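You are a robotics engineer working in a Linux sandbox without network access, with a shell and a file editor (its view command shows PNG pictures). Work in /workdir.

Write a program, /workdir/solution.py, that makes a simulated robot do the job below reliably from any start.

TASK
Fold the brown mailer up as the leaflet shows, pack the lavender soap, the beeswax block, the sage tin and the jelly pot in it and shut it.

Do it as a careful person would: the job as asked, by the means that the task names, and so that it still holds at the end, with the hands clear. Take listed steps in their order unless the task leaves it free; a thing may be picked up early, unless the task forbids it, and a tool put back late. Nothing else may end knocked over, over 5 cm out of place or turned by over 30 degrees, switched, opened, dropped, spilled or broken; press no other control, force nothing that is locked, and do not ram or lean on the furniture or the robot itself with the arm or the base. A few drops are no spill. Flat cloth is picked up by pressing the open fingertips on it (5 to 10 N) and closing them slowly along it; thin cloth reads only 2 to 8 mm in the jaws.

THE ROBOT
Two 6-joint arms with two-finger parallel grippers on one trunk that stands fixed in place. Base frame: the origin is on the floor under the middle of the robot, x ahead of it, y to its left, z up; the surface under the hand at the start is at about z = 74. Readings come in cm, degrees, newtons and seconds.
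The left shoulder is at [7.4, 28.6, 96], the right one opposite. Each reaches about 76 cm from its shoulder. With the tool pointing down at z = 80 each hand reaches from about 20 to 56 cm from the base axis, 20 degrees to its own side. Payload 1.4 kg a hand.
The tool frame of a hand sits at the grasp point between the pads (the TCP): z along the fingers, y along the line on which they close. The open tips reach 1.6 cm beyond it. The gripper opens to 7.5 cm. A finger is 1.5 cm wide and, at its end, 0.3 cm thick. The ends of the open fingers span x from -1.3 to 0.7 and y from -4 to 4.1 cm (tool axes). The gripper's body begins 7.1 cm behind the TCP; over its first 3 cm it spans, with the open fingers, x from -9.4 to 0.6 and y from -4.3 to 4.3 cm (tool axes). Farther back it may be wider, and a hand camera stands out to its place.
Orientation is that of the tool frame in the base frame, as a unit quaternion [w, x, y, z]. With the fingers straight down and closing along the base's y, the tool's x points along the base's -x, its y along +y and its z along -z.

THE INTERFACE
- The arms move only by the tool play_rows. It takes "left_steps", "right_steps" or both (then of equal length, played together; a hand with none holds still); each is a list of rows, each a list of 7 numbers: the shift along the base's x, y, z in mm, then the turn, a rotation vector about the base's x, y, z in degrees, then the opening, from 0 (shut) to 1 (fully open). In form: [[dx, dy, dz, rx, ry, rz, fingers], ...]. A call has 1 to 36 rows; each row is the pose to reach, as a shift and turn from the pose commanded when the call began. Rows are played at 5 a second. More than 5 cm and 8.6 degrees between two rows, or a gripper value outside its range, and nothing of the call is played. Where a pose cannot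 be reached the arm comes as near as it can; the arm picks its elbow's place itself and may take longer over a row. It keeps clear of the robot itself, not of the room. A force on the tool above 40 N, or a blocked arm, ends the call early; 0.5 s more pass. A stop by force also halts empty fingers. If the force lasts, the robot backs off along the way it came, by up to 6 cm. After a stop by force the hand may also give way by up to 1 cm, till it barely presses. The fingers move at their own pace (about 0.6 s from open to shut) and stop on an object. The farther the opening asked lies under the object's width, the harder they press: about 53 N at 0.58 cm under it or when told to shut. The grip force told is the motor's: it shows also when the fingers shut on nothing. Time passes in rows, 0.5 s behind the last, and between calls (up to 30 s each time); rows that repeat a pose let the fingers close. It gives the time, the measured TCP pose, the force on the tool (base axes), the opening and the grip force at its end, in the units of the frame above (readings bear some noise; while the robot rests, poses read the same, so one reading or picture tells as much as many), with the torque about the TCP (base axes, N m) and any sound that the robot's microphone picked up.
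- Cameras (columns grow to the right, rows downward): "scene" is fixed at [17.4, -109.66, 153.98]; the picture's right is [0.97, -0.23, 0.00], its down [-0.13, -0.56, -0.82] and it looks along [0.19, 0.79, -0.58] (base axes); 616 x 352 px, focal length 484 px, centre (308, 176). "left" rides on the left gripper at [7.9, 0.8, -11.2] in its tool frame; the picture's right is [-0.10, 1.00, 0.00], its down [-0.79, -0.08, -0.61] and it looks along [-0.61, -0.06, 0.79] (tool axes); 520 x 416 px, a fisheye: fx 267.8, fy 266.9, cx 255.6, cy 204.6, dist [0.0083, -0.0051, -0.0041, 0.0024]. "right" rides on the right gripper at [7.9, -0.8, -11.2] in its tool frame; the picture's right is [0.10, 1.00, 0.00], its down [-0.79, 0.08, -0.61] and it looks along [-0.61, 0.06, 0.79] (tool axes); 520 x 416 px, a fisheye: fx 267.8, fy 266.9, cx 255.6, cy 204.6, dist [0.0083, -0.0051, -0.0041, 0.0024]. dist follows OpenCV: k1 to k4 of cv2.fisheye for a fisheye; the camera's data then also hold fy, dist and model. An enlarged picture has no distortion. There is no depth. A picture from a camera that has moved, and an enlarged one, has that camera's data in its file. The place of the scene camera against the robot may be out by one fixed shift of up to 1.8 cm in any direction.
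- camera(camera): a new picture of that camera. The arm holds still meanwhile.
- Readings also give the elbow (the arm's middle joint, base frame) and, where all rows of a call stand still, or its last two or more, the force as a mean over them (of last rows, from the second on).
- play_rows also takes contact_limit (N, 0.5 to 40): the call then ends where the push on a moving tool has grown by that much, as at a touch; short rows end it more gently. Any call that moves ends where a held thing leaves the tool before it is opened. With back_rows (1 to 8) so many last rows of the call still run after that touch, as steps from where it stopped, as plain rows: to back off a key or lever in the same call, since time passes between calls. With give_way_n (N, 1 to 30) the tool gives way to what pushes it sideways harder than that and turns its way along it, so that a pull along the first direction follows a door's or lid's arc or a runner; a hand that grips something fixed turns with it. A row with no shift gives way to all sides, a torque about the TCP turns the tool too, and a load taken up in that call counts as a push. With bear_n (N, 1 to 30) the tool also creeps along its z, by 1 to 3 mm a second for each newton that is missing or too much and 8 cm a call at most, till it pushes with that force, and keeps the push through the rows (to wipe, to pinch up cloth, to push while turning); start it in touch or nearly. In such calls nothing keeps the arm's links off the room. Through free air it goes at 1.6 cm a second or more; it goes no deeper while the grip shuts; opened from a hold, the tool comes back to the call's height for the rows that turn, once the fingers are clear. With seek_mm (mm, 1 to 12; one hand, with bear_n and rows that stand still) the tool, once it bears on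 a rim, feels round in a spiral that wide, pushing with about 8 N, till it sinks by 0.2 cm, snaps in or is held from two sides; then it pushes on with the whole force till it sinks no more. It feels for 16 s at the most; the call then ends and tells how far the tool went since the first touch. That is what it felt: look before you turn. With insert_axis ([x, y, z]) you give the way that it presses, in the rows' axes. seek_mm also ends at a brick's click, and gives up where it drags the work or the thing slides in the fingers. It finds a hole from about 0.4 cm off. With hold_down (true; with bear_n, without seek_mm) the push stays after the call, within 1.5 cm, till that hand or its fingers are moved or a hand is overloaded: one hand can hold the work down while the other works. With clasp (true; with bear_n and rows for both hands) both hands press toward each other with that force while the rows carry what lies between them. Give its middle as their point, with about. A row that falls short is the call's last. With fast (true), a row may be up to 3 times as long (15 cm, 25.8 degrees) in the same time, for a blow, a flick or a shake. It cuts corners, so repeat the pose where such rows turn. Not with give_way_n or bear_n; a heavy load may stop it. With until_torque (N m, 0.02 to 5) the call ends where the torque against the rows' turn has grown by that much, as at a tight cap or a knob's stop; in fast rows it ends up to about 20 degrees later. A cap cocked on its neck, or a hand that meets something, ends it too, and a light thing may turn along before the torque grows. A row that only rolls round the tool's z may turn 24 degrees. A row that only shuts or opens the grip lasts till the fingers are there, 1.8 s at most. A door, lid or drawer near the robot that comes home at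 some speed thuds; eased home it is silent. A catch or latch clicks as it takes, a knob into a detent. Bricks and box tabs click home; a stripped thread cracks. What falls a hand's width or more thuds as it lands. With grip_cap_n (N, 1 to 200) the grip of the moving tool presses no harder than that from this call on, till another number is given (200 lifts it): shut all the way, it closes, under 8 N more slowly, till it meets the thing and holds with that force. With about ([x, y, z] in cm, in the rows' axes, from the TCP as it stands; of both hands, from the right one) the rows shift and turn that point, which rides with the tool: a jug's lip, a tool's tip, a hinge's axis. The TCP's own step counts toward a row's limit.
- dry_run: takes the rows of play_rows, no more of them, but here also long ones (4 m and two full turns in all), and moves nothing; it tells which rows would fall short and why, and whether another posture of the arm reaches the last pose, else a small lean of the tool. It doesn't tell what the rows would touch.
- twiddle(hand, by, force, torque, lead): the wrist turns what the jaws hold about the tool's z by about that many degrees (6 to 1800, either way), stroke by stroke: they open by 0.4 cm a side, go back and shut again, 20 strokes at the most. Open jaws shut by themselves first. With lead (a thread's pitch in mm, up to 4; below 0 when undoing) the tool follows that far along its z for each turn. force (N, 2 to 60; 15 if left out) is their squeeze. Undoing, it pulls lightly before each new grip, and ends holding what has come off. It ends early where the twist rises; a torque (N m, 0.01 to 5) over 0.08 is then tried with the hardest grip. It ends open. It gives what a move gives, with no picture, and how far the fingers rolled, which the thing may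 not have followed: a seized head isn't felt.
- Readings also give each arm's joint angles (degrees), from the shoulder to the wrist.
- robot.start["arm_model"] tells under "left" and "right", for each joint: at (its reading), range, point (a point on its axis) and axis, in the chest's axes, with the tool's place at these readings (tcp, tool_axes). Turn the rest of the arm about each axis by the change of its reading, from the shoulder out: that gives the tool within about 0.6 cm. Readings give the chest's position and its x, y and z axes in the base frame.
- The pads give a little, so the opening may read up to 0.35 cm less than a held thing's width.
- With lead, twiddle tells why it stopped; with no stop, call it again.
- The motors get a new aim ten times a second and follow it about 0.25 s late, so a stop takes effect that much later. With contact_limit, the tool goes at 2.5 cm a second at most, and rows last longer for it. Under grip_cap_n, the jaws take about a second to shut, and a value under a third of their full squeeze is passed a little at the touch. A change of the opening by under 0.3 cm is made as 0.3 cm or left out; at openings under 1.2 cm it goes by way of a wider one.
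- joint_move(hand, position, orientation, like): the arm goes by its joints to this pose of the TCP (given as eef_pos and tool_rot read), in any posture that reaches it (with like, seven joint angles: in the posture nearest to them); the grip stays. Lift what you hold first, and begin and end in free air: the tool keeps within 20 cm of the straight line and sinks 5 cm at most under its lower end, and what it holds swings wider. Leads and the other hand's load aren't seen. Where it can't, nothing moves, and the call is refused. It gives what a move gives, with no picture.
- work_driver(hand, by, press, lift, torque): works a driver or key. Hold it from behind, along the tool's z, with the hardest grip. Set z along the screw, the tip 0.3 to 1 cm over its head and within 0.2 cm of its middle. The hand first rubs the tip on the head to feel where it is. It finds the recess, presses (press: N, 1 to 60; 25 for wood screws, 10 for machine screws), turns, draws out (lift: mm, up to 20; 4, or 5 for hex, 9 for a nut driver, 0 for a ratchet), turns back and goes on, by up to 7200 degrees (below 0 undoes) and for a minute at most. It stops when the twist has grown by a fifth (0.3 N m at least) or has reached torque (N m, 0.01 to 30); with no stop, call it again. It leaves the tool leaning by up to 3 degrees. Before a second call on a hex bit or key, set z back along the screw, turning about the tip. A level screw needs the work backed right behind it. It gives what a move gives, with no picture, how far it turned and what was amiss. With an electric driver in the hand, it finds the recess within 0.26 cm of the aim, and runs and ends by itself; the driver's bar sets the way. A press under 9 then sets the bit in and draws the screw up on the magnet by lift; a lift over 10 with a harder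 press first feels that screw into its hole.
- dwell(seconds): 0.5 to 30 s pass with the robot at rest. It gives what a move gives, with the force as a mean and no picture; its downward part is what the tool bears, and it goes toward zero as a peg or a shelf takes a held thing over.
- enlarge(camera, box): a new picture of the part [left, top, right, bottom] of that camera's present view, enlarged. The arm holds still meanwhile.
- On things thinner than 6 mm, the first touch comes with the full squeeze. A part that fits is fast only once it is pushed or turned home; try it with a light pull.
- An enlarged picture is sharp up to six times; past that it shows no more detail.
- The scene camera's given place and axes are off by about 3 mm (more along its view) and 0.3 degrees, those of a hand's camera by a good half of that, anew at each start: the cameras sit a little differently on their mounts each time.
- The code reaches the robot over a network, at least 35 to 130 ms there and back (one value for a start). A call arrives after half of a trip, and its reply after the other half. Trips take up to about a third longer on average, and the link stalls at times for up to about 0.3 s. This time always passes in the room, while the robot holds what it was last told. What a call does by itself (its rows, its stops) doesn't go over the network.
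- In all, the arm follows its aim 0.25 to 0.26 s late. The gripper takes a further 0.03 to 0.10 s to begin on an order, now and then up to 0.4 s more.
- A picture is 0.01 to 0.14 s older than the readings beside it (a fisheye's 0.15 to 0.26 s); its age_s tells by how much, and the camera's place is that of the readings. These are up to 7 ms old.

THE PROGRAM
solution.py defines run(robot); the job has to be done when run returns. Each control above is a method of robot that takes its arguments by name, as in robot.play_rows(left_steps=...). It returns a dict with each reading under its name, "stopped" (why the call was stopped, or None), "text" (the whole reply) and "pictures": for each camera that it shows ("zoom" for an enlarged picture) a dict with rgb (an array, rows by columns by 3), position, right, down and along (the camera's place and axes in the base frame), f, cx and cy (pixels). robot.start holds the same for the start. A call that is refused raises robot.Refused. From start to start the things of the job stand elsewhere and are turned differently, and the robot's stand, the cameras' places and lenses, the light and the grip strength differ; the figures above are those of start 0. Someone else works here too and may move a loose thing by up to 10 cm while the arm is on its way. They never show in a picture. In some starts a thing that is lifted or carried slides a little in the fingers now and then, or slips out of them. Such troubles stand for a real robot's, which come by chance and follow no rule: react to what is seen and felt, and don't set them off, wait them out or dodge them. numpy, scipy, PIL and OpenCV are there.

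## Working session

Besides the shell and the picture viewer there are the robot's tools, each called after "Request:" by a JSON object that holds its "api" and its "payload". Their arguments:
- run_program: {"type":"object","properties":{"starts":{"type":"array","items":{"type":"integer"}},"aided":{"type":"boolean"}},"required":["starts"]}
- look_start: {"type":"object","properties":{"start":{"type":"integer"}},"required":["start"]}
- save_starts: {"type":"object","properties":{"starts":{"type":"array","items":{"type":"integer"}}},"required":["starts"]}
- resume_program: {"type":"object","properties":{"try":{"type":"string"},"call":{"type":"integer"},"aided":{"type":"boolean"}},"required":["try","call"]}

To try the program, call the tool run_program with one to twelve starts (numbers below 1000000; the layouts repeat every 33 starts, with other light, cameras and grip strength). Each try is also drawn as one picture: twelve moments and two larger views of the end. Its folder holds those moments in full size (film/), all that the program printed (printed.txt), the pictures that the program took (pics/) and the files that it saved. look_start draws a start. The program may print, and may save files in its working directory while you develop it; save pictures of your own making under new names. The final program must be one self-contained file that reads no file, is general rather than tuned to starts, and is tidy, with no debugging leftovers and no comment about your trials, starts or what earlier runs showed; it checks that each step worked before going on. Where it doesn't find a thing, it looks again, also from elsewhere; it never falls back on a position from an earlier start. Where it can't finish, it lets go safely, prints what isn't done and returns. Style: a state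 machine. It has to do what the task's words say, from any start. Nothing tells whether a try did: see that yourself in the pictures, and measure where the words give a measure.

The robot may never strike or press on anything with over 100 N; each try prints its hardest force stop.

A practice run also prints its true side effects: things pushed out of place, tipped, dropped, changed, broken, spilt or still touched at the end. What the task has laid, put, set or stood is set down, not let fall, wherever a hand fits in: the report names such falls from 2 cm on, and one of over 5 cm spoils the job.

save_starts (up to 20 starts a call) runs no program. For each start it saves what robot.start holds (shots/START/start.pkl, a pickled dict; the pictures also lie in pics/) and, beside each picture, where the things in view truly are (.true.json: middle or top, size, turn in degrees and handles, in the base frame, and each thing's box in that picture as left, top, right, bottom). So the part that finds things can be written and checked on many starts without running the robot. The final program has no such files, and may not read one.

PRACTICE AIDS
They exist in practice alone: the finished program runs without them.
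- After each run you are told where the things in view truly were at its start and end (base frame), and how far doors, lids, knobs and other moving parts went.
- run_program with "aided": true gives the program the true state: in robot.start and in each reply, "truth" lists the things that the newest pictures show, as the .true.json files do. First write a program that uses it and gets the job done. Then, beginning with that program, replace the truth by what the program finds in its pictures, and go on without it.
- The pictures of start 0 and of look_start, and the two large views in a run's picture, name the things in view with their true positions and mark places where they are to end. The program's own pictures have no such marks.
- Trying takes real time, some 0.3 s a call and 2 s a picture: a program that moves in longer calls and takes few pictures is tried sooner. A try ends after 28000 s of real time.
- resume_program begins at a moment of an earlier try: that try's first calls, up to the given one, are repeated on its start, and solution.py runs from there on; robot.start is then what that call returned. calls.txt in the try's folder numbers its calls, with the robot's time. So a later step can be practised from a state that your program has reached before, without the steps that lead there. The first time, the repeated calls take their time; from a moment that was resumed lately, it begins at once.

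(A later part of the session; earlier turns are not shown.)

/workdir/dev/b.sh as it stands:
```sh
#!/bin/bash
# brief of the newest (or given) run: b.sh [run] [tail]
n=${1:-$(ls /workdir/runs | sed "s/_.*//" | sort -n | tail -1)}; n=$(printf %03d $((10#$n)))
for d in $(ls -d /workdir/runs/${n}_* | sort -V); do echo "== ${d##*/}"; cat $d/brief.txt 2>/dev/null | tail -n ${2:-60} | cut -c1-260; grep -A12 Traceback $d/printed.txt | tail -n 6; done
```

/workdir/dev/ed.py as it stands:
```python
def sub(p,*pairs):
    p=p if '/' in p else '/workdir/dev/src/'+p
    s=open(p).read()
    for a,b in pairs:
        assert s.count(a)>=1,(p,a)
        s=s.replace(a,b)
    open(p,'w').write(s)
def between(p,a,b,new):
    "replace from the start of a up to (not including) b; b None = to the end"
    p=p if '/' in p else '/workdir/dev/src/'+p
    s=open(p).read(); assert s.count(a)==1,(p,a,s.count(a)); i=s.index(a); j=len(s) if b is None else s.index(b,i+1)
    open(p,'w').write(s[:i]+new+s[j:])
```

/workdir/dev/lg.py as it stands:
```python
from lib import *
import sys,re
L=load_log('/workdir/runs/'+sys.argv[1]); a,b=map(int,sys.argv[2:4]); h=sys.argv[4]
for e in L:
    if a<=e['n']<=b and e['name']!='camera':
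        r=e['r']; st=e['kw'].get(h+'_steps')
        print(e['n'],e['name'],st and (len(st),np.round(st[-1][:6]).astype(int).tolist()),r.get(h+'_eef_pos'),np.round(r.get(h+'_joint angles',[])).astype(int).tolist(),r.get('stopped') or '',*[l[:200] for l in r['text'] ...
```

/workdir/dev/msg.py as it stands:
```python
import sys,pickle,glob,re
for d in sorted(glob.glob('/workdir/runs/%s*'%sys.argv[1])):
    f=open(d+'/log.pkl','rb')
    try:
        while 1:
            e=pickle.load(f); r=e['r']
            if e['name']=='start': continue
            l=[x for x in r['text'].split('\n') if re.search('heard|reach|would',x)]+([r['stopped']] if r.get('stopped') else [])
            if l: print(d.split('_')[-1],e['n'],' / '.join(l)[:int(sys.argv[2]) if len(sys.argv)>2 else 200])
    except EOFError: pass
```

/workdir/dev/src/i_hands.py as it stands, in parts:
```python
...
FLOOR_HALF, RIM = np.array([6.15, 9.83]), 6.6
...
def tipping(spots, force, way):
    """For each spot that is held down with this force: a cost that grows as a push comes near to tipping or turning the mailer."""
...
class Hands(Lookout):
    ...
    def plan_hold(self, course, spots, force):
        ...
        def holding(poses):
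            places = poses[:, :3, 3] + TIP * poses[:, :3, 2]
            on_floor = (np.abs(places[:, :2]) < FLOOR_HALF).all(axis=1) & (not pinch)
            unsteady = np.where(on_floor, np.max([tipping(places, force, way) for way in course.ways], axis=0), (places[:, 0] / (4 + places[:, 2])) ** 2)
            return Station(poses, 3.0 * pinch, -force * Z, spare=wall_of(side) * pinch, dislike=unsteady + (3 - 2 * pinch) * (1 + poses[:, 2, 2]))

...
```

```bash
cd /workdir/dev; sed -n 175,330p src/i_hands.py; sed -n 1,254p src/j_fold.py
```

```text
        """Of several (planner of a course, spots to hold), the course and the hold that both hands can do best."""
        plans = []
        for planner, spots in options:
            course = planner()
            if course.cost < AWKWARD:
                plans.append((course, self.plan_hold(course, spots, force)))
                if max(part.cost for part in plans[-1]) < 1.0:
                    break
        if not plans:
            raise NoRoom('the hands find no room')
        return min(plans, key=lambda plan: max(part.cost for part in plan))

    def prepare(self, options, force=18):
        course, hold = self.choose(options, force)
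        self.hold(hold, force)
        self.approach(course)
        return course

    def shove(self, side, path, speed=1.0):
        """One hand pushes along its ways while the holder leans against the level part of the push."""
        paths = {side: path}
        if self.holder:
            T, down = self.meant(self.holder), self.arms[self.holder].push[2]
            paths[self.holder] = [Way(T, None, (*(-0.6 * way.push[:2]), down)) for way in path]
        if not self.go(paths, speed=speed):
            raise Trouble(f'the {side} hand was stopped')
        self.check_hold()

    def spring(self, crease, angle, sense=1):
        """The moment (N cm) with which a crease resists at this angle."""
        full = MOMENT[crease.rstrip('LR')]
        if sense < 0:
            return full * np.clip((self.belief.angles[crease] - 10 - angle) / 40, 0, 1)
        most = max(angle, self.most[crease])
        return full * np.clip((angle - rest_of(most)) / max(most - rest_of(most), 13), 0, 1)

    def creased(self, crease, angle, held=False):
        """Notes how far a crease was bent; gives the angle at which it should come to rest."""
        self.most[crease] = max(self.most[crease], angle - 2 - (0 if held else 0.12 * angle))
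        return min(rest_of(self.most[crease]), angle)

    def loaded(self, touch, folds):
        """Fold angles and force as a touch holds the first of these folds; the other creases give."""
        angles, crease = {**self.belief.angles, **folds}, next(iter(folds))
        point, towards = touch.at(angles)
        force = self.spring(crease, angles[crease], touch.sense) / abs(lever(angles, crease, point, towards))
        locked = min(angles['innerL'], angles['innerR']) > 75
        for name in np.array(NAMES)[ANCESTORS[NAMES.index(touch.panel)]]:
            if name not in folds:
                stiffness = 13 if locked and name == 'back' else MOMENT[name.rstrip('LR')] / 11
                angles[name] += np.clip(force * lever(angles, name, point, towards) / stiffness, -11, 11)
        return angles, force

    def finger_station(self, touch, folds, off=0.0, attitudes=None):
        """A fingertip on its spot, or off cm before it."""
        attitudes = touch.attitudes if attitudes is None else attitudes
        angles, force = ({**self.belief.angles, **folds}, 0) if off else self.loaded(touch, folds)
        point, towards = touch.at(angles)
        point = np.maximum(point - off * towards, (-np.inf, -np.inf, 0.9 if touch.sidelong else 1.1))
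        facing = attitudes[:, :, 2] @ towards
        dislike = (0.15 + 0.04 * force) * np.sqrt(np.maximum(1 - facing ** 2, 0)) + (0.6 if touch.sidelong else 2.5) * np.maximum(0.15 - facing, 0)
        dislike += (np.maximum(-0.45 - facing, 0) / 0.15) ** 2
        return Station(touching(point, towards, attitudes), 0, force * towards, angles, touch.spare, dislike)

    def plan_push(self, touch, crease, angles, off):
        """A fingertip's course through these angles of a crease."""
        before = self.finger_station(touch, {crease: angles[0]}, off)
        stations = [Station(touch.entry(before.poses), folds=before.folds), before] + [self.finger_station(touch, {crease: a}) for a in angles]
        course = self.plan_supple(touch.side, stations)
        course.touch = touch
        return course

    def reached(self, touch, crease, angle):
        """The angle to which the fingertip, as it reads, has pushed a crease that should be at this one."""
        angles = self.loaded(touch, {crease: angle})[0]
        point, towards = touch.at(angles)
        origin, axis = crease_of(angles, crease)
        contact = self.tip(touch.side) + np.abs(towards @ self.here(touch.side)[:3, :2]) @ (0.6, 0.3) * towards
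        return angle + angle_about(axis, point - origin, contact - origin)

    def bend(self, crease, touches, to, dwell=0, off=1.2, force=18):
        """Pushes a crease round to an angle by one of these touches; gives the hand that did."""
        sense = np.sign(to - self.belief.angles[crease])

        def start():
            return self.belief.angles[crease] - sense * min(1.5 * self.belief.doubts[crease], 10)

        angles = stages(start(), to, 24)
        for touch in touches:
            touch.sense = sense
        course = self.prepare([(partial(self.plan_push, touch, crease, angles, off), touch.holds) for touch in touches], force)
        side, touch, first = course.side, course.touch, start()

        def way(angle, off=0.0):
            k = np.interp(sense * angle, sense * angles, range(len(angles)))
            i = min(int(k), len(angles) - 2)
            attitude = blend(course.ways[i + 2].T, course.ways[i + 3].T, k - i)[None, :3, :3]
            return self.finger_station(touch, {crease: angle}, off, attitude).way(0)

        self.go({side: self.finger_station(touch, {crease: first}, off, course.ways[1].T[None, :3, :3]).way(0)}, speed=1.0)
        self.shove(side, [way(a) for a in stages(first, to, 12)])
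        aim, got = to, self.reached(touch, crease, to)
        for _ in range(3):
            step, before = np.clip(1.2 * (to - got), -10, 10), got
            if sense * step < 4:
                break
            aim += step
            self.shove(side, [way(aim)])
            got = self.reached(touch, crease, to)
            if (got - before) / step < 0.45:
                break
        for waited in range(0, dwell, 30):
            self.robot.dwell(seconds=min(dwell - waited, 30))
        if sense > 0:
            rest = self.creased(crease, got, dwell > 0)
        else:
            rest = got + 0.45 * max(first - 16 - got, 0)
            self.most[crease] = min(self.most[crease], ELASTIC + (rest + 16) / KEPT)
        self.shove(side, [way(a) for a in stages(to, rest - 3 * sense, 12)[1:]] + [way(rest - 3 * sense, off)], speed=1.2)
        self.reach_for(side, touch.entry(self.meant(side)))
        self.belief.expect(crease, rest, 7)
        self.belief.nudged(0.3, 1)
        return side

    def plan_twist(self, side, panel, spots, directions, steps, places=None):
        """A pinch on a panel that can stay as it is through these changes of the folds, with the mailer at these places."""
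        wall = panel.startswith('outer')
        spare = wall_of(side) if wall else [panel]
        grips, angles = shifted(pinching(spots, directions), 0.35 * wall * Z), self.belief.angles
        places = places or [None] * len(steps)
        first, last = panel_poses(angles)[panel] @ grips, panel_poses({**angles, **steps[-1]})[panel] @ grips
        stations = ([Station(drawn_back(first, 5.5), 3.0), Station(first, 3.0, spare=spare)]
                    + [Station(panel_poses({**angles, **folds})[panel] @ grips, CARD, folds=folds, spare=spare, place=place)
                       for folds, place in zip(steps, places)]
                    + [Station(drawn_back(last, 4.0), 2.0, folds=steps[-1], spare=spare, place=places[-1])])
        course = self.plan_rigid(side, stations)
        course.panel, course.pinch = panel, grips[course.picks[0]]
        return course

    def twist(self, course, steps):
        self.go({course.side: [panel_poses({**self.belief.angles, **folds})[course.panel] @ course.pinch for folds in steps]}, speed=1.2)

    def seize(self, course):
        self.twist(course, [{}])
        self.settle([course.side], 0.2)
        self.grip(course.side, 0)
        self.busy.add(course.side)

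    def release(self, side, distance=7.5):
        self.grip(side, 2.0)
        self.busy.discard(side)
        self.reach_for(side, drawn_back(self.meant(side), distance))


# ---------------------------------------------------------------- the folds of the mailer

BENCH, FAR_BENCH = flat_pose(40.7, 0, 0), flat_pose(43.5, 0, 0)
EAR_FLICK, FLAP_FLICK = ((8.9, 15.2), 32, 40), ((-0.5, 22.87), 8, 76)
BITE = np.array([28.5, 0, 0])
STRADDLES = [(v, tilt, back) for v in (0, 1.5) for tilt in (0, -10) for back in (1, -1)]


def flap_of(side):
    return wall_of(side)[:3]


def rocked(degrees):
    """The motion of the mailer as it rocks back on the crease of its back wall."""
    return about((FLOOR_HALF[0], 0, 0), Y, degrees)


def scooping(side, tip, lean=43, width=OPEN, push=(0, 0, 0)):
    """The lower of a hand's open fingers before the front wall, with its tip at (x, z)."""
    s = SIGN[side]
    return Way(pad((tip[0], 6.5 * s, tip[1]), leaning(-15 * s, lean), heading(75 * s), X, width), width, push)


class Folder(Hands):
    """The ways in which the hands get at each fold."""

    # card that lies flat on the table

    def plan_flick(self, side, names, edge, first, to):
        """An open finger lifts the last of these panels twice: a little by friction on its cut edge, then from under that edge."""
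        crease, inwards = names[0], -SIGN[side] * Y
        stances = [(ahead, back) for ahead in (0, 8, 16, 24) for back in (-1, 1)]

        def station(lean, angle, load, thrust, shift=0):
            folds = {**dict.fromkeys(names, 9 * load), crease: angle}
            angles = {**self.belief.angles, **folds}
            tip, normal = spot_on(angles, names[-1], (edge[0], SIGN[side] * edge[1]))
            along = panel_poses(angles)[names[-1]][:3, :3] @ inwards
            lift = (load * MOMENT[crease[:-1]] - thrust * lever(angles, crease, tip, along)) / lever(angles, crease, tip, normal)
            tip = tip + 0.05 * normal + np.interp(angle, (20, 60), (0, 1.2)) * along + shift
            poses = [pad(tip, slanting(ahead, lean * inwards[1]), back * X, inwards, 3.0) for ahead, back in stances]
            return Station(poses, 3.0, thrust * along + lift * normal, folds, names, np.array([(ahead / 20) ** 2 for ahead, _ in stances]))

        off, ajar, rest = 1.2 * Z - 0.9 * inwards, rest_of(first) + 2, 0.85 * rest_of(to)
        rubbing = [(0, 0, 0, off), (0, 0, 5), (first / 2, first / (first + 6), 5), (first, 1, 4.5), (ajar, 0.1, 3), (ajar, 0, 0, -inwards)]
        lifting = ([(0, 0, 0, off), (0, 0, 3.5), (4, 0.6, 3.5)] + [(a, 1, 3) for a in stages(12, to, 15)]
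                   + [((to + rest) / 2, 0.5, 2), (rest, 0, 0), (rest, 0, 0, -2.5 * inwards)])
        return self.plan_rigid(side, [station(6.5, *mark) for mark in rubbing] + [station(25, *mark) for mark in lifting])

    def seat(self, side, way):
        """Sets a fingertip on the table beside a cut edge and slides it against that."""
        inwards = -SIGN[side] * Y
        beside = shifted(way.T, -0.9 * inwards)
        self.go({side: [shifted(beside, -0.5 * Z), Way(beside, None, -6 * Z)]}, speed=0.5)
        self.felt(side, TABLE)
        self.go({side: [Way(way.T, None, way.push + 3 * inwards - 6 * Z), Way(way.T, None, way.push - 5 * Z)]}, speed=0.5, leading=0)

    def flick(self, side, names, edge, first, to):
        course = self.prepare([(partial(self.plan_flick, side, names, edge, first, to), FLOOR_SPOTS)], 28)
        self.seat(side, course.ways[1])
        self.shove(side, course.ways[2:4], speed=0.8)
        self.robot.dwell(seconds=8)
        self.shove(side, course.ways[4:7], speed=0.6)
        self.seat(side, course.ways[7])
        self.shove(side, course.ways[8:], speed=0.9)
        self.belief.expect(names[0], self.creased(names[0], to), 9)
        self.belief.loosen(names[1:], 2.5)
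        self.belief.nudged(0.3, 1)

    def plan_pry(self, side):
        """The lower of the open fingers slides in under the raised back ear and on under the back wall, and lifts that by its edge."""
        s = SIGN[side]
        stances = [(lean, yaw, roll) for lean in (64, 60) for yaw in (8, 15, 22, 29, 36) for roll in (0.75, 0.5, 0.25, 0)]
        dislike = np.array([(64 - lean) / 20 + ((yaw - 15) / 20) ** 2 + (0.75 - roll) ** 2 for lean, yaw, roll in stances])
        spare = ('back', 'lid', 'backear' + SUFFIX[side], 'wing' + SUFFIX[side])

        def station(v, z, angle=0, force=0):
            tip, wall, poses = np.array([11.1, v * s, z]), panel_poses({'back': angle})['back'], []
            for lean, yaw, roll in stances:
                along = leaning(-90 * s, lean) + np.tan(np.radians(yaw)) * X
                edge = tip + along * (9.5 - v) * s / along[1]
                T = about(edge, -Y, roll * angle) @ pad(tip, along, -X, Z, 5.0)
                poses.append(shifted(T, apply(wall, edge * (1, 1, 0)) - edge + z * Z) if angle else T)
            return Station(poses, 5.0, force * (wall[:3, 2] - 0.25 * s * Y), {'back': angle}, spare, dislike)

        sliding = (18, 3), (16.5, 0.7), (15.3, 0.2), (14, 0.2), (11, 0.4), (9.8, 0.7), (6.6, 0.7)
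        lifting = (7, 1.0, 25, 6), (7, 1.5 + min(self.attempts['back'] / 2, 1), 40, 7)
        leaving = (7.5, 0.3, 22), (12, 2), (17.5, 2)
        return self.plan_rigid(side, [station(*mark) for mark in sliding + lifting + leaving])

    def pry(self, side):
        far_ear = [(u, -v * SIGN[side], CARD) for u in (8.5, 10) for v in (11, 12.5)]
        course = self.prepare([(partial(self.plan_pry, side), far_ear)])
        self.go({side: course.ways[1]}, speed=1.2)
        self.settle([side])
        self.watch(side)
        self.busy.add(side)
        self.go({side: course.ways[2:7]}, speed=0.6)
        self.go({side: self.here(side)}, leading=0)
        self.belief.loosen(['backear' + SUFFIX[side]], 8)
        self.belief.nudged(0.5, 2)
        self.hold(self.plan_hold(course, FLOOR_SPOTS, 28), 28, lying=False)
        self.belief.expect('back', self.creased('back', 42), 8)
        extra = 1.0
        for way in course.ways[7:9]:
            for _ in range(3):
                self.shove(side, [Way(way.T, None, extra * way.push)], speed=0.7)
                lag = apply(way.T, TIP * Z)[2] - self.tip(side)[2]
                extra = np.clip(extra + 0.35 * lag, 0.3, 1.6)
                if lag < 0.35:
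                    break
        self.robot.dwell(seconds=5)
        self.shove(side, course.ways[9:])
        self.busy.discard(side)
        self.attempts['back'] += 1
        self.belief.nudged(0.7, 3)

    def plan_haul(self, side, places):
        s, steps = SIGN[side], [{}] * len(places)
        if side in self.locked:
            return self.plan_twist(side, 'outer' + SUFFIX[side], [(u, 15.2 * s) for u in (-3.6, -2, 0)], s * np.arange(270, 320, 7), steps, places)
        return self.plan_twist(side, 'wing' + SUFFIX[side], [(19.8, 12.4 * s), (17.8, 12.2 * s)], s * np.arange(200, 290, 7), steps, places)

    def haul(self, goal):
        """Pinches a wing of the raised lid, or a finished side wall, and takes the mailer to a place on the table."""
        self.let_go()
        places = [blend(self.belief.box, goal, s) for s in (0.33, 0.67, 1)]
        course = min((self.plan_haul(side, places) for side in SIDES), key=lambda course: course.cost)
        side = course.side
        self.retire(OTHER[side])
        self.approach(course)
        self.seize(course)
        T = self.here(side)
        self.move({side: [shifted(place @ T, 0.5 * Z) for place in [self.belief.box] + places] + [goal @ T]}, speed=1.2)
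        self.settle([side], 0.3)
        self.belief.box = goal
        self.belief.forget_place(1.0, 3.0)
        self.belief.loosen(['back', course.panel], 2.5)
        self.release(side)
        self.watch(side)
        self.inspect(side, 'back')

    def drape_front(self, side):
        """The other hand lifts the mailer by a wing, and lowers its front wall on the finger that this one slips under it."""
        other, box = OTHER[side], self.belief.box
        sag = max(self.belief.angles['back'] - 70, 0)
        low = rocked(np.clip(sag - 7, 0, 12))
        edge = apply(low @ rocked(-sag), spot_on(self.belief.angles, 'front', (-12.38, 0))[0])
        high = shifted(low, (5.5 - edge[2]) * Z)
        course = self.plan_haul(other, [box @ high, box @ low])
        self.approach(course)
        self.seize(course)
        T = self.here(other)
        self.go({other: high @ T}, speed=1.0)
        self.go({side: scooping(side, (-9.2, 1.5))}, speed=0.8)
        self.settle([side], 0.2, 2)
        self.go({other: low @ T}, speed=0.8)
        self.release(other, 10)
        self.belief.loosen(['back', course.panel], 7)

    def scoop_front(self, side):
        """A finger gets under the front wall and, as the other hand presses the floor down, raises it."""
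        s, other = SIGN[side], OTHER[side]

        def raising(angle):
            point, towards = spot_on({'front': angle}, 'front', (-11.15, 0))
            if angle < 47:
                point = spot_on({'front': angle}, 'front', (-12.38, 0))[0] + np.interp(angle, (20, 47), (3, 1.23)) * leaning(0, 43)
                towards = unit(towards + 0.4 * X)
            return scooping(side, point[::2], np.interp(angle, (60, 140), (43, 48)), np.interp(angle, (25, 50), (6, 2.4)),
                            self.spring('front', angle) / 4.7 * towards)

        self.let_go()
        self.arrive(side, scooping(side, (-15.5, 3.5), 40))
        self.go({side: scooping(side, (-15, 1.5), 40)}, speed=1.0)
        self.busy.add(side)
        if self.belief.angles['front'] < 24:
            self.drape_front(side)
        T = hand((0.8, -3.8 * s, CARD + 0.25), slanting(3, 21 * s), heading(-110 * s))
        self.cloud = np.vstack([self.cloud] + [self.mailer(spare=['floor'], place=self.belief.box @ rocked(tilt)) for tilt in (8, 16, 24)])
        self.bring(other, Way(shifted(T, (-4, -4 * s, 8)), 0))
        self.mind()
        self.go({other: shifted(T, (-0.5, 0, 3.5))}, speed=1.5)
        self.settle([other], 0.3)
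        self.go({other: T}, speed=0.7)
        self.go({other: Way(T, None, -12 * Z)}, speed=0.7)
        self.bear_down(other, 28)
        self.belief.box = self.belief.box @ flat_pose(0.9, 0, -4.5 * s, 0)
        self.belief.nudged(1.0, 4)
        self.belief.expect('front', 16 + 0.7 * self.belief.angles['front'], 8)
        self.belief.expect('back', 75, 7)
        self.glance(side)
        self.shove(side, [raising(a) for a in (30, 40, 50, 60, 75, 90, 105, 115, 125)], speed=0.8)
        self.robot.dwell(seconds=5)
        self.shove(side, [raising(a) for a in (105, 85, 70, 55)])
        self.reach_for(side, shifted(self.meant(side), (-2.5, 0, 3)))
        self.busy.discard(side)
        self.belief.expect('front', self.creased('front', 115), 12)
        self.belief.nudged(1.3, 6)
        self.let_go()

    # the side walls

    def rolling(self, side, raised, rolled, force, reach=4.3, slack=0.0):
        """The inner finger on a side flap that is raised and rolled by these angles."""
        s, (outer, top, inner) = SIGN[side], flap_of(side)
        folds = {outer: raised, top: min(0.75 * rolled, 90), inner: rolled - min(0.75 * rolled, 90)}
        lean = np.interp(raised + rolled, (40, 106, 178), (35, 28, 0)) if rolled < 85 else 1.3 * (90 - raised)
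        width = (np.interp(rolled, (55, 72, 88, 105, 120, 180), (0, 3, 6.8, 6.2, 5.1, 0.9)) + slack) * (max(raised, rolled) > 85)
        T = panel_poses(folds)[inner]
        push = force * (T[:3, 2] - s * T[:3, 1] * np.interp(raised + rolled, (150, 200), (0.4, 0)))
        if rolled >= 85 and raised < 90:
            push = force * panel_poses(folds)[outer][:3, 2]
        poses = [pad(apply(T, (u, s * (16.81 + reach), -0.15)) - s * slack / 2 * Y, slanting(ahead, -lean * s), -X, s * Y, min(width, OPEN))
                 for u in (-1.5, -0.5, 0.5) for ahead in (16, 22, 28, 34, 40)]
        return Station(poses, min(width, OPEN), push, folds, wall_of(side))

    def plan_roll(self, side):
        """The inner finger leads the flap over the ears; the outer one then comes down outside, and the two squeeze."""
        raised, top, inner = (self.belief.angles[name] for name in flap_of(side))
        rolled = np.clip(top + inner, 4, 165)
        if rolled < 85:
            stations = [self.rolling(side, raised - 14, rolled, 0, reach=8), self.rolling(side, raised - 8, rolled, 0)]
        else:
            stations = [self.rolling(side, raised, rolled, 0, slack=1.5) for _ in range(2)]
            stations[0].poses = drawn_back(stations[0].poses, 7.0)
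        stations += [self.rolling(side, (raised + 85) / 2, rolled + 4, 1.5), self.rolling(side, 88, rolled + 14, 3)]
        stations += [self.rolling(side, 90, a, np.interp(a, (35, 80, 105, 150, 180), (4, 5, 4, 4, 0)))
                     for a in (35, 55, 72, 88, 105, 120, 135, 150, 165, 180) if a > rolled + 14]
        return self.plan_rigid(side, stations)

    def roll(self, side):
        """Rolls a side wall over the ears, squeezes it and drags its tabs down till they click."""
        course = self.prepare([(partial(self.plan_roll, side), spots) for spots in (self.side_spots(OTHER[side], 4.7), FLOOR_SPOTS)], 22)
        clicks = self.clicks
        self.shove(side, course.ways[1:], speed=0.8)
        self.busy.add(side)
        self.grip(side, 0)
        for push in (0, 12, 18, 24):
            if self.clicks == clicks:
                self.go({side: Way(course.ways[-1].T, 0, -push * Z)}, speed=0.8, hold=5, grip_cap_n=9)
        self.go({side: course.ways[-1].T})
        self.grip(side, 3.0)
        self.go({side: shifted(self.meant(side), 7.5 * Z)}, speed=1.5, grip_cap_n=200)
        self.busy.discard(side)

    def sprang_open(self, side):
        """Looks whether a side wall has come unrolled."""
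        outer, top, inner = flap_of(side)
        for name, angle, spread in ((outer, 48, 6), (top, 30, 2), (inner, 35, 25)):
            self.belief.expect(name, angle, spread)
        return self.inspect(side, outer) < 75
```

```bash
cd /workdir/dev; grep -n "unsteady" old/src_088/i_hands.py ../old/src_088/i_hands.py 2>/dev/null | cut -c1-260; grep -n "flare\|berth" src/*.py | cut -c1-200; ./b.sh 089 2>/dev/null | awk '/start13|start17/{p=1} /start21/{p=0} p' | cut -c1-200 | head -30
```

```text
old/src_088/i_hands.py:103:        def unsteady(places):
old/src_088/i_hands.py:110:            cost = self.awkwardness(side, Station([self.meant(side)], push=-force * Z, dislike=unsteady([self.tip(side)])), **surroundings)[0]
old/src_088/i_hands.py:114:        dislike = 3 * (1 + poses[:, 2, 2]) + np.repeat(unsteady(spots), len(UPRIGHT))
src/f_plan.py:107:        need = np.tile((self.berth, 2.0, 1.0, 3.5), (count, 1))
src/f_plan.py:110:            need = np.minimum(need, room - 0.25 + self.flare * np.maximum(away[:, None] - 3, 0))
src/f_plan.py:114:        """Postures from start to goal, with a wide berth if that can be had; the room that is asked for flares out from that at the ends."""
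src/f_plan.py:116:        for self.berth, self.flare, attempts in ((3.1, 0.25, 120), (2.2, 0.12, 700)):
== 089_start13
#0 survey | BOX 35.6 -8.7 -16 POT [51.2 -38.6 75.9] err[-1. 2.3 0.]
#16 clear | POT [44.3 -47.9 75.9]
#42 clear | SOAP [59.6 -39.6 75.2]
#72 clear | BLOCK [44.7 35.4 75.]
#96 clear | TIN [36. 38.5 75.2]
#116 back_wall flick:l | beL 15
#144 back_wall pry:l !! #144 NoR the right hand finds no place to hold the mailer @ hold<prepare<pry | 
#144 recover | 
#154 back_wall pry:l !! #154 NoR the right hand finds no place to hold the mailer @ hold<prepare<pry | 
#154 recover | 
#164 back_wall pry:l !! #164 NoR the right hand finds no place to hold the mailer @ hold<prepare<pry | 
END #164 cpu 27 real 388
== 089_start17
#0 survey | BOX 43.4 -4.5 -2
#14 clear | TIN [41.1 35.7 75.2]
#45 clear | SOAP [42.5 -42. 75.2]
#70 clear !! #86 Tro the left hand did not get to [50.4 32.9 78.4] @ bring<set_down | BLOCK [50.8 29.1 75.] err[0.9 -2.6 -2.]
#86 recover !! #86 Tro the beeswax block is not in the fingers @ check_grip | 
#86 recover | 
#97 clear | BLOCK [50.8 29.1 75.]
#112 back_wall flick:l | beL 15
#140 back_wall pry:l !! #140 NoR the right hand finds no place to hold the mailer @ hold<prepare<pry | 
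#140 recover | 
#151 back_wall pry:l !! #151 NoR the right hand finds no place to hold the mailer @ hold<prepare<pry | 
#151 recover | 
#162 back_wall pry:l !! #162 NoR the right hand finds no place to hold the mailer @ hold<prepare<pry | 
END #162 cpu 26 real 414
```

```bash
cd /workdir/dev; sed -n 100,116p old/src_088/i_hands.py | cut -c1-220; python3 lg.py 089_start17 74 87 left 2>&1 | cut -c1-260 | tail -30; python3 msg.py 089 200 | head -20; cat src/k_pack.py
```

```text
        side = OTHER[course.side]
        surroundings = dict(others=self.swept(course), cloud=self.wake(course))

        def unsteady(places):
            places = np.array(places)
            on_floor = (np.abs(places[:, :2]) < FLOOR_HALF).all(axis=1)
            on_flap = (np.abs(places[:, 0]) < FLOOR_HALF[0]) & (places[:, 2] < 2) & ~on_floor
            return on_floor * np.max([tipping(places, force, way) for way in course.ways], axis=0) + on_flap * (places[:, 0] / 4) ** 2

        if self.holder == side and cdist([self.tip(side)], spots).min() < 2.2:
            cost = self.awkwardness(side, Station([self.meant(side)], push=-force * Z, dislike=unsteady([self.tip(side)])), **surroundings)[0]
            if cost < 1.2:
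                return Course(side, [], [], cost)
        poses = np.vstack([touching(np.array(spot), -Z, UPRIGHT) for spot in spots])
        dislike = 3 * (1 + poses[:, 2, 2]) + np.repeat(unsteady(spots), len(UPRIGHT))
        stations = [Station(poses, push=-force * Z, dislike=dislike), Station(shifted(poses, 3 * Z))]
        return self.plan_rigid(side, stations, **surroundings)
74 play_rows (1, [-15, 0, -9, 0, 3, 1]) [51.07, 26.45, 79.67] [1, 42, 0, 89, 36, 69, -54]  left joints allow a turn about the tool's z of: [60.0, -180.0]
76 play_rows (4, [4, 0, -45, 0, -1, 1]) [51.06, 26.48, 75.37] [1, 48, 0, 91, 29, 70, -53]  left joints allow a turn about the tool's z of: [60.0, -180.0]
77 play_rows (1, [1, -3, -2, -1, -1, -1]) [51.08, 26.5, 75.37] [1, 48, 0, 91, 29, 70, -54]  left joints allow a turn about the tool's z of: [60.0, -180.0]
78 play_rows (1, [0, 0, -2, 0, 0, 0]) [51.08, 26.47, 75.36] [1, 48, 0, 91, 29, 70, -54]  left joints allow a turn about the tool's z of: [60.0, -180.0]
79 play_rows (4, [-1, 0, 5, 0, 0, 0]) [51.12, 26.4, 75.35] [1, 48, 0, 91, 29, 69, -54]  left joints allow a turn about the tool's z of: [60.0, -180.0]
80 play_rows (4, [0, 0, 0, 0, 0, 0]) [51.13, 26.39, 75.35] [1, 48, 0, 91, 29, 69, -54]  left joints allow a turn about the tool's z of: [60.0, -180.0]
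81 play_rows (4, [0, 0, 0, 0, 0, 0]) [51.13, 26.39, 75.35] [1, 48, 0, 91, 29, 69, -54]  left joints allow a turn about the tool's z of: [60.0, -180.0]
82 play_rows (3, [11, 0, 43, 0, -2, 0]) [50.96, 26.39, 76.95] [1, 46, 0, 90, 32, 69, -54]  left joints allow a turn about the tool's z of: [60.0, -180.0]
84 play_rows (14, [-16, 68, -1, 1, 0, 64]) [50.87, 30.26, 79.04] [-2, 39, 0, 97, 24, 79, -30] stopped in row 7 (left hand): the held thing left the tool; the commanded pose is now the measured one left joints allow a turn about the tool's z of: [90.0, -150.0] 
85 joint_move None [50.87, 30.18, 78.98] [-2, 39, 0, 97, 24, 79, -30] 
86 joint_move None [50.87, 30.18, 78.98] [-2, 39, 0, 97, 24, 79, -30] 
87 joint_move None [50.88, 30.14, 78.98] [-2, 39, 0, 97, 24, 79, -30] 
start13 113 stopped in row 1 (left hand): the force on the tool passed its limit at 40 N (the readings are from after the stop); the commanded pose is now the measured one
start17 84 stopped in row 7 (left hand): the held thing left the tool; the commanded pose is now the measured one


# ---------------------------------------------------------------- carrying the goods

SLOTS = {'jelly pot': (3.1, -5.1), 'sage tin': (-2.1, -4.9), 'lavender soap': (-0.6, 5.2), 'beeswax block': (0, 0.2)}


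def slot_of(thing):
    return flat_pose(*SLOTS[thing.name], 0, CARD)


def in_tray(places):
    return places[0][2, 3] > CARD / 2


class Packer(Folder):
    """Takes the goods up and sets them down."""

    def __init__(self, robot):
        super().__init__(robot)
        self.carried = self.held = None

    def plan_setting(self, side, thing, held, places, width, heights):
        """How a hand is to stand at a thing that lies at one of these places, and above it."""
        settings, dislike = thing.settings()
        poses = (np.array(places)[:, None] @ settings @ held).reshape(-1, 4, 4)
        return self.plan_rigid(side, [Station(poses, width, dislike=np.tile(dislike, len(places)))]
                               + [Station(shifted(poses, z * Z), width) for z in heights])

    def plan_take(self, side, thing, lean):
        return self.plan_setting(side, thing, thing.held(lean), [inverse(self.belief.box) @ thing.pose], min(thing.size[1] + 2.6, OPEN), (4,))

    def plan_put(self, side, thing, held, places):
        return self.plan_setting(side, thing, held, places, thing.size[1] + 0.7, (3.5, 7.2) if in_tray(places) else (2.3,))

    def plan_carry(self, thing, places):
        """The hand and the lean of its fingers with which a thing gets to one of these places best."""
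        best, weight = (AWKWARD, None, None), 1.7 if in_tray(places) else 1.0
        for side in sorted(SIDES, key=lambda side: -SIGN[side] * thing.pose[1, 3]):
            for lean in (35, 25, 40, 30, 45, 15, 0) if in_tray(places) else (25, 35, 15, 45, 0, -12, -24):
                take = self.plan_take(side, thing, lean).cost * weight if best[0] > 0.7 else AWKWARD
                if take < best[0]:
                    put = self.plan_put(side, thing, thing.held(lean), places).cost / weight
                    best = min(best, (max(take, put) + 0.3 * min(take, put), side, lean), key=lambda plan: plan[0])
        return best[1:]

    def spot(self, side, thing, shift, degrees):
        """Fits a thing to a picture from close by; gives the motion from where it was thought to be."""
        before = thing.pose
        found, score = thing.fit(*self.sight(self.shoot(side)), before, shift, 0.5, degrees)
        if score < thing.least:
            thing.pose = None
            raise Trouble(f'the {thing.name} is not where it was')
        thing.pose = pose(turn(Z, wrap(yaw_of(found) - yaw_of(before), 180)) @ before[:3, :3], found[:3, 3])
        return thing.pose @ inverse(before)

    def take_up(self, thing, places):
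        self.let_go()
        self.mind(but=thing)
        side, lean = self.plan_carry(thing, places)
        if side is None:
            raise NoRoom(f'no hand can carry the {thing.name}')
        self.retire(OTHER[side])
        for shift, degrees in ((1.6, 60), (0.8, 15), (0.8, 15)):
            self.mind(but=thing)
            course = self.plan_take(side, thing, lean)
            self.mind()
            if course.cost >= AWKWARD:
                raise Trouble(f'the {side} hand finds no room at the {thing.name}')
            self.bring(side, course.ways[1])
            self.settle([side])
            planned = self.belief.box @ course.ways[0].T
            down = self.spot(side, thing, shift, degrees) @ planned
            if np.less(gap(planned, down), (1.0, 8)).all():
                break
        self.move({side: [shifted(down, 3.5 * Z), down]}, speed=1.2)
        self.settle([side], 0.2, 2)
        self.busy.add(side)
        self.grip(side, 0, grip_cap_n=25)
        self.carrier, self.carried = side, thing
        self.held = thing.held(np.degrees(np.arctan2(-down[2, 0], -down[2, 2])))
        self.check_grip()
        self.move({side: shifted(down, 2.3 * Z)}, speed=1.0)
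        self.check_grip()
        self.mind(but=thing)
        self.fit_held(self.shoot(side))

    def check_grip(self):
        thing = self.carried
        if abs(self.arms[self.carrier].width + 0.2 - thing.size[1]) > 0.55:
            self.carrier = self.carried = thing.pose = None
            raise Trouble(f'the {thing.name} is not in the fingers')

    def fit_held(self, shot):
        found, score = self.carried.fit(shot['view'], shot['mount'], inverse(self.held), 0.4, 0.3, 2)
        if score > self.carried.least:
            found[1, 3] = 0
            self.held = inverse(found)

    def set_down(self, places):
        side, thing = self.carrier, self.carried
        self.mind(but=thing)
        course = self.plan_put(side, thing, self.held, places)
        if course.cost >= 2 * AWKWARD:
            raise NoRoom(f'the {side} hand finds no room to set the {thing.name} down')
        setting, rise = course.ways[0].T @ inverse(self.held), course.ways[-1].T[2, 3] - course.ways[0].T[2, 3]
        self.bring(side, Way(course.ways[-1].T), load=thing.load(self.held))
        self.settle([side])
        self.check_grip()
        self.fit_held(self.watch(side) if rise > 5 else self.shoot(side))
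        down = setting @ self.held
        self.go({side: [shifted(down, rise * Z), shifted(down, 1.2 * Z)]}, speed=1.2)
        self.settle([side], tries=2)
        self.go({side: shifted(down, -(0.3 if rise > 5 else 0.7) * Z)}, speed=0.5)
        self.check_grip()
        self.grip(side, course.ways[0].grip if rise > 5 else thing.size[1] + 2)
        place = self.tool(side) @ inverse(self.held)
        thing.pose = flat_pose(*place[:2, 3], yaw_of(place), TABLE + places[0][2, 3])
        self.carrier = self.carried = None
        self.go({side: shifted(down, max(rise, 4) * Z)}, speed=1.2, grip_cap_n=200)
        self.busy.discard(side)
        self.mind()
```

```bash
cd /workdir/dev; python3 - <<'E'
from ed import *
sub('src/i_hands.py',("""            unsteady = np.where(on_floor, np.max([tipping(places, force, way) for way in course.ways], axis=0), (places[:, 0] / (4 + places[:, 2])) ** 2)
""","""            off_centre = (np.abs(places[:, 0]) < FLOOR_HALF[0]) * (places[:, 0] / (4 + places[:, 2])) ** 2
            unsteady = np.where(on_floor, np.max([tipping(places, force, way) for way in course.ways], axis=0), off_centre)
"""))
E
python3 lg.py 089_start13 108 116 left 2>&1 | cut -c1-150 | tail -30; timeout 560 python3 mock.py 089_start1:41 089_start3:86 089_start10:35 089_start12:65 089_start13:144 089_start21:117 2>&1 | cut -c1-900
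```

```text
109 play_rows (2, [-11, -1, -16, 0, 1, 0]) [35.28, 38.11, 77.09] [-10, 23, 0, 130, 19, 114, 62]  left joints allow a turn about the tool's z of: [190.
110 play_rows (1, [9, 2, 10, 1, -2, 0]) [35.46, 38.19, 77.09] [-10, 23, 0, 130, 18, 114, 62]  left joints allow a turn about the tool's z of: [190.0, 
111 play_rows (1, [3, 3, 5, 1, 0, 1]) [35.52, 38.15, 77.23] [-10, 22, 0, 130, 19, 114, 62]  left joints allow a turn about the tool's z of: [190.0, -5
112 play_rows (4, [-12, -2, -33, 0, 2, 0]) [35.59, 38.16, 76.24] [-10, 24, 0, 130, 16, 114, 62]  left joints allow a turn about the tool's z of: [190.
113 play_rows (4, [0, 0, 0, 0, 0, 0]) [35.6, 38.21, 75.69] [-10, 26, 0, 130, 15, 114, 62] stopped in row 1 (left hand): the force on the tool passed i
114 joint_move None [35.6, 38.23, 75.69] [-10, 26, 0, 130, 15, 114, 62]  stops so far: 1, the hardest at 40 N
115 joint_move None [35.6, 38.23, 75.69] [-10, 26, 0, 130, 15, 114, 62]  stops so far: 1, the hardest at 40 N
116 play_rows (4, [5, 0, 51, 0, -1, -1]) [35.81, 38.25, 80.06] [-10, 18, 0, 128, 25, 114, 61]  left joints allow a turn about the tool's z of: [190.0,
089_start1:41 back_ h0.2 r0.2 h0.2 (3s) | back_ h0.3 r1.0 (2s) | back_ h0.5 r0.5 (3s) | front r0.0 r0.3 (6s) | front r0.2 h0.4 l1.2 (6s) | ears h0.3 l0.4 (4s) | ears h0.4 l1.6 (2s) | ears h0.4 r0.5 (3s) | ears h0.5 r1.2 (2s) | side_ h0.4 r0.0 (1s) | side_ h0.2 r0.4 (3s) | side_ h0.2 r0.0 r0.1 (1s) | side_ h0.3 l0.4 (3s) | side_ h0.7 l0.0 l0.2 (1s) | wings h0.6 l0.1 (2s) | wings h0.6 l0.2 (5s) | wings h0.5 r0.1 (4s) | wings h1.6 r0.2 (6s) | tuck h0.5 l0.3 (2s) | shut r0.0 l0.1 (2s)
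089_start3:86 back_ h0.2 r0.8 h0.2 (4s) | back_ h0.6 r0.7 (3s) | back_ h2.4 l1.2 (4s) | front r0.0 r0.1 (5s) | front r0.1 h0.3 l1.2 (6s) | ears h0.3 l0.5 (4s) | ears h0.4 l1.6 (2s) | ears h0.4 r0.4 (4s) | ears h0.4 r1.1 (2s) | side_ h0.5 r0.0 (1s) | side_ h0.2 r0.3 (3s) | side_ h0.2 r0.0 r0.1 (1s) | side_ h0.3 l0.4 (3s) | side_ h1.2 l0.0 l0.2 (3s) | wings h0.6 l0.1 (2s) | wings h0.6 l0.2 (4s) | wings h0.5 r0.1 (4s) | wings h1.6 r0.2 (6s) | tuck h0.5 l0.3 (2s) | shut l0.0 r0.1 (2s)
089_start10:35 back_ h0.1 l0.6 h0.2 (2s) | back_ h0.6 r0.6 (2s) | back_ h1.7 l1.3 (4s) | front r0.0 r0.2 (5s) | front r0.1 h0.3 l1.2 (6s) | ears h0.3 l0.4 (3s) | ears h0.3 l1.1 (2s) | ears h0.4 r0.5 (3s) | ears h0.6 r1.6 (2s) | side_ h0.4 r0.0 (1s) | side_ h0.2 r0.3 (3s) | side_ h0.2 r0.0 r0.1 (1s) | side_ h0.3 l0.4 (2s) | side_ h0.7 l0.0 l0.2 (1s) | wings h0.6 l0.1 (2s) | wings h0.6 l0.2 (4s) | wings h0.5 r0.1 (4s) | wings h1.6 r0.2 (5s) | tuck h0.5 l0.2 (1s) | shut l0.0 r0.1 (2s)
089_start12:65 back_ h0.1 r0.2 h0.8 (3s) | back_ h0.7 l1.0 (2s) | back_ h128.5 l0.1 (4s) | back_ h0.6 l0.4 (3s) | front l0.0 l0.1 (5s) | front l0.1 h0.3 l1.2 (6s) | ears h0.3 l0.6 (4s) | ears h0.4 l1.7 (2s) | ears h0.4 r0.6 (3s) | ears h0.5 r1.4 (2s) | side_ h0.4 r0.0 (1s) | side_ h0.2 r0.3 (3s) | side_ h0.2 r0.0 r0.1 (1s) | side_ h0.3 l0.4 (3s) | side_ h1.0 l0.0 l0.2 (3s) | wings h0.6 l0.1 (2s) | wings h0.6 l0.2 (5s) | wings h0.5 r0.1 (4s) | wings h1.6 r0.2 (5s) | tuck h0.5 l0.3 (2s) | shut r0.0 l0.1 (2s)
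089_start13:144 back_ h0.1 l0.2 h0.2 (3s) | back_ h0.3 r1.2 (2s) | back_ h0.6 r0.4 (3s) | front r0.0 r0.1 (6s) | front r0.1 h0.3 l1.2 (6s) | ears h0.3 l0.4 (4s) | ears h0.3 l1.1 (3s) | ears h0.4 r0.4 (4s) | ears h0.5 r1.1 (3s) | side_ h0.5 r0.0 (1s) | side_ h0.2 r0.3 (3s) | side_ h0.2 r0.0 r0.1 (1s) | side_ h0.3 l0.4 (3s) | side_ h1.0 l0.0 l0.2 (3s) | wings h0.6 l0.1 (2s) | wings h0.6 l0.2 (4s) | wings h0.5 r0.1 (4s) | wings h1.6 r0.2 (6s) | tuck h0.5 l0.2 (2s) | shut l0.0 r0.1 (2s)
multiprocessing.pool.RemoteTraceback: 
"""
Traceback (most recent call last):
  File "/workdir/dev/mock.py", line 46, in one
    run,tag=a.split(':'); b=mocked(load(run,tag)); return a+' '+play_out(b,b.state)
                                   ~~~~^^^^^^^^^
  File "/workdir/dev/off.py", line 32, in load
    d,n,last=pickle.load(open(glob.glob('/workdir/runs/%s/state_%s.pkl'%(run,tag))[0],'rb')); b=object.__new__(Job); b.__dict__.update({k: load_obj(v) for k, v in d.items()}); return b
                              ~~~~~~~~~~~~~~~~~~~~~~~~~~~~~~~~~~~~~~~~~~~~~~~~~~~~^^^
IndexError: list index out of range
"""

The above exception was the direct cause of the following exception:

Traceback (most recent call last):
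  File "/workdir/dev/mock.py", line 48, in <module>
    for r in mp.Pool(2).imap(one,sys.argv[1:]): print(r)
             ~~~~~~~~~~~~~~~^^^^^^^^^^^^^^^^^^
IndexError: list index out of range
```

```bash
cd /workdir/dev; cat src/g_things.py | sed -n 1,139p; grep -n "def \|^[a-z_]* = " x_t.py | cut -c1-160
```

```text
# ---------------------------------------------------------------- the goods

WORK_AREA = 10, 78, 62


def plum(brown, green):
    return ramp(0.25 * brown - green, 0.08, 0.15) * ramp(-green, -0.02, 0.04) * ramp(brown, 0.02, 0.12)


def sage(brown, green):
    return ramp(green - 0.3 * brown, 0.02, 0.12) * ramp(-brown, -0.7, -0.5)


def lavender(brown, green):
    return ramp(-green - 0.4 * brown, 0.06, 0.2)


def honey(brown, green):
    return ramp(brown, 0.45, 0.8) * ramp(green - 0.24 * brown, -0.035, 0.015)


def prism_edges(corners, low, high, step=0.6):
    """Samples (point, way along, normals of the two faces, way out) on the edges of an upright prism."""
    rows = []
    normals = [np.cross(unit(b - a), Z) for a, b in zip(corners, np.roll(corners, -1, axis=0))]
    for a, b, n, before in zip(corners, np.roll(corners, -1, axis=0), normals, np.roll(normals, 1, axis=0)):
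        for p, q, m in ((a + low * Z, b + low * Z, -Z), (a + high * Z, b + high * Z, Z), (a + low * Z, a + high * Z, before)):
            count = max(1, round(np.linalg.norm(q - p) / step))
            rows += [(p + (k + 0.5) / count * (q - p), (q - p) / count, n, m, n + m) for k in range(count)]
    return np.array(rows)


def painted(edges, face, out):
    """The same samples as the border of a colour on one of their faces."""
    return np.stack([edges[:, 0], edges[:, 1], edges[:, face], 0 * edges[:, 0], edges[:, out]], axis=1)


def circle(diameter):
    return np.array([heading(a) for a in range(0, 360, 15)]) * diameter / 2


def oblong(length, width):
    return np.array([(1, 1, 0), (-1, 1, 0), (-1, -1, 0), (1, -1, 0)]) * (length / 2, width / 2, 0)


class Thing:
    """One of the goods. Its frame lies in the middle of its underside, x along its length."""

    def __init__(self, name, size, least, tint, tinted, plain=np.zeros((0, 5, 3))):
        """least: the score below which a picture does not show it; tinted: the edges at which its colour ends; plain: the other edges of its outline."""
        self.name, self.size, self.round, self.tint = name, np.array(size), size[0] == size[1], tint
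        self.edges, self.tinted = np.vstack([tinted, plain]), np.arange(len(tinted) + len(plain)) < len(tinted)
        rim = prism_edges(circle(size[0]) if self.round else oblong(*size[:2]), 0, 0)[:, 0]
        self.shell = np.unique(np.vstack([rim + z * Z for z in np.linspace(0.3, size[2], 5)] + [rim * k + size[2] * Z for k in (0.3, 0.65)]), axis=0)
        self.least, self.pose = least, None

    def likeness(self, view, poses, reach):
        """For each of its poses (camera's frame), how well the picture bears out its colour's border and its outline."""
        points, along, first, second, out = np.einsum('kij,mnj->nkmi', poses[:, :3, :3], self.edges, optimize=True)
        points = points + poses[:, None, :3, 3]
        across = np.cross(along, points)
        length = np.linalg.norm(across, axis=2) + 1e-9
        weights = length * (((first * points).sum(axis=2) < 0) != ((second * points).sum(axis=2) < 0))
        across *= (np.sign((across * out).sum(axis=2)) * reach / view.f[0] * np.linalg.norm(points, axis=2) / length)[..., None]
        soft = cv2.GaussianBlur(view.colours, (0, 0), 0.8)
        image = cv2.GaussianBlur(np.dstack([view.colours, self.tint(soft[..., 1], soft[..., 2])]), (0, 0), reach / 2.5)
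        step = sample(image, view.project(points - across)) - sample(image, view.project(points + across))
        values = np.where(self.tinted, step[..., 3], ramp(np.abs(step[..., :3]) @ (0.7, 1, 2), 0.05, 0.4))
        shares = [(values * weights)[:, k].sum(axis=1) / (weights[:, k].sum(axis=1) + 1e-9) for k in (self.tinted, ~self.tinted) if k.any()]
        return np.mean(shares, axis=0)

    def fit(self, view, camera, guess, shift, rise, degrees):
        """Its pose near a guess (both in the camera pose's frame of reference), and how well it fits."""
        random, best = np.random.default_rng(0), np.zeros((1, 4))
        spread = np.array([shift, shift, rise, 0 if self.round else degrees])
        pixels = view.f[0] / np.linalg.norm(guess[:3, 3] - camera[:3, 3])
        for count, scale, reach in ((400, 1.0, 0.45), (200, 0.3, 0.25), (120, 0.1, 0.12), (80, 0.04, 0.12)):
            draws = np.vstack([best, best[random.integers(len(best), size=count)] + scale * random.normal(size=(count, 4))])
            poses = np.tile(np.eye(4), (len(draws), 1, 1))
            poses[:, :3, :3], poses[:, :3, 3] = turns(Z, draws[:, 3] * spread[3]).as_matrix(), draws[:, :3] * spread[:3]
            scores = self.likeness(view, inverse(camera) @ guess @ poses, max(reach * pixels, 1.8))
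            order = np.argsort(0.01 * draws[:, 2] ** 2 - scores)
            best = draws[order[:8]]
        return guess @ poses[order[0]], scores[order[0]]

    def sightings(self, view, camera):
        """Poses on the table (base frame) at which the picture may show it, with their scores."""
        soft = cv2.GaussianBlur(view.colours, (0, 0), 1.2)
        glow = cv2.GaussianBlur(self.tint(soft[..., 1], soft[..., 2]) * ramp(soft[..., 0], -1.9, -1.5), (0, 0), 5)
        rows, columns = np.nonzero((glow == cv2.dilate(glow, np.ones((25, 25), np.uint8))) & (glow > 0.04))
        found = []
        for k in np.argsort(-glow[rows, columns]):
            ray = camera[:3, :3] @ view.rays([columns[k], rows[k]])
            place = camera[:3, 3] + ray * (TABLE + self.size[2] / 2 - camera[2, 3]) / min(ray[2], -1e-3)
            if WORK_AREA[0] < place[0] < WORK_AREA[1] and abs(place[1]) < WORK_AREA[2] and ray[2] < -0.45 and len(found) < 4:
                ring = view.project(apply(inverse(camera), place + np.vstack([circle(self.size[0] + d) for d in (3, 6)])))
                ground = ramp(sample(view.bare + view.card, ring[None]).mean(), 0.4, 0.75)
                if ground > 0:
                    place, score = self.fit(view, camera, flat_pose(*place[:2], 0), 1.3, 0.8, 90)
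                    found.append((place, score * ground))
        return found

    def points(self):
        return apply(self.pose, self.shell)

    def held(self, lean):
        """The tool's pose (own frame) as it holds the thing by its sides, the fingers leaning like this."""
        along = leaning(0, lean)
        tip = self.size[2] / 2 * Z + 0.7 * along
        tip[2] = max(tip[2], 0.5 + 0.6 * abs(along[0]))
        return hand(tip, along, -X)

    def load(self, held):
        """Balls (tool frame) that fill it as it is held."""
        radius = self.size[2] / 2 + 0.3
        reach = np.maximum(self.size[:2] / 2 - 0.7 * radius, 0)
        centres = [(x * reach[0], y * reach[1], self.size[2] / 2) for x in (-1, 0, 1) for y in (-1, 1)]
        return np.c_[apply(inverse(held), centres), np.full(6, radius)]

    def settings(self):
        """The ways in which it can be taken up or set down, turned and a little tilted, and how bad each is."""
        yaws = range(0, 360, 15 if self.round else 180)
        tilts = [(X, 0)] + [(X, a * s) for a in (6, 12, 17, 24, 30) for s in (1, -1)] + [(Y, 8), (Y, -8)]
        poses = [pose(turn(Z, yaw) @ turn(axis, tilt), abs(np.radians(tilt)) * (self.size[1::-1] @ axis[:2]) / 2 * Z)
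                 for yaw in yaws for axis, tilt in tilts]
        return np.array(poses), np.array([(tilt / 20) ** 2 for _ in yaws for _, tilt in tilts])


def make_things():
    jar, lid = prism_edges(circle(3.95), 0.1, 3.0), prism_edges(circle(4.2), 3.0, 3.85)
    band, bar = prism_edges(oblong(2.95, 4.3), 0.1, 2.38), prism_edges(oblong(6.8, 4.2), 0.1, 2.3)
    ends = band[:, 2:4, 0] != 0
    return [Thing('jelly pot', (4.3, 4.3, 3.9), 0.45, plum, painted(jar[jar[:, 3, 2] != 0], 2, 3), np.vstack([jar[jar[:, 3, 2] < 1], lid[lid[:, 3, 2] > -1]])),
            Thing('sage tin', (4.9, 4.9, 2.4), 0.25, sage, prism_edges(circle(4.75), 0.08, 2.38)),
            Thing('lavender soap', (7.0, 4.4, 2.4), 0.25, lavender,
                  np.vstack([band[~ends.any(axis=1)], painted(band[ends[:, 0]], 3, 2), painted(band[ends[:, 1]], 2, 3)]), bar[np.abs(bar[:, 0, 0]) > 1.5]),
            Thing('beeswax block', (6.4, 3.2, 2.0), 0.32, honey, prism_edges(oblong(6.28, 3.08), 0.06, 1.94))]
2:def describe(T):
5:def changes(b):
19:def caller():
21:def traced(cls, name, after):
23:    def w(self, *a, **k):
26:def _move(b, r, t, paths):
32:def _follow(b, r, t, side, *a):
35:def _plan(b, c, t, side, *a):
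37:def _route(b, r, t, side, *a):
40:def sync(b, spread=1.5):
43:def truth_box(b):
49:_shove = Hands.shove
50:def dev_shove(self, side, path, speed=1.0):
```

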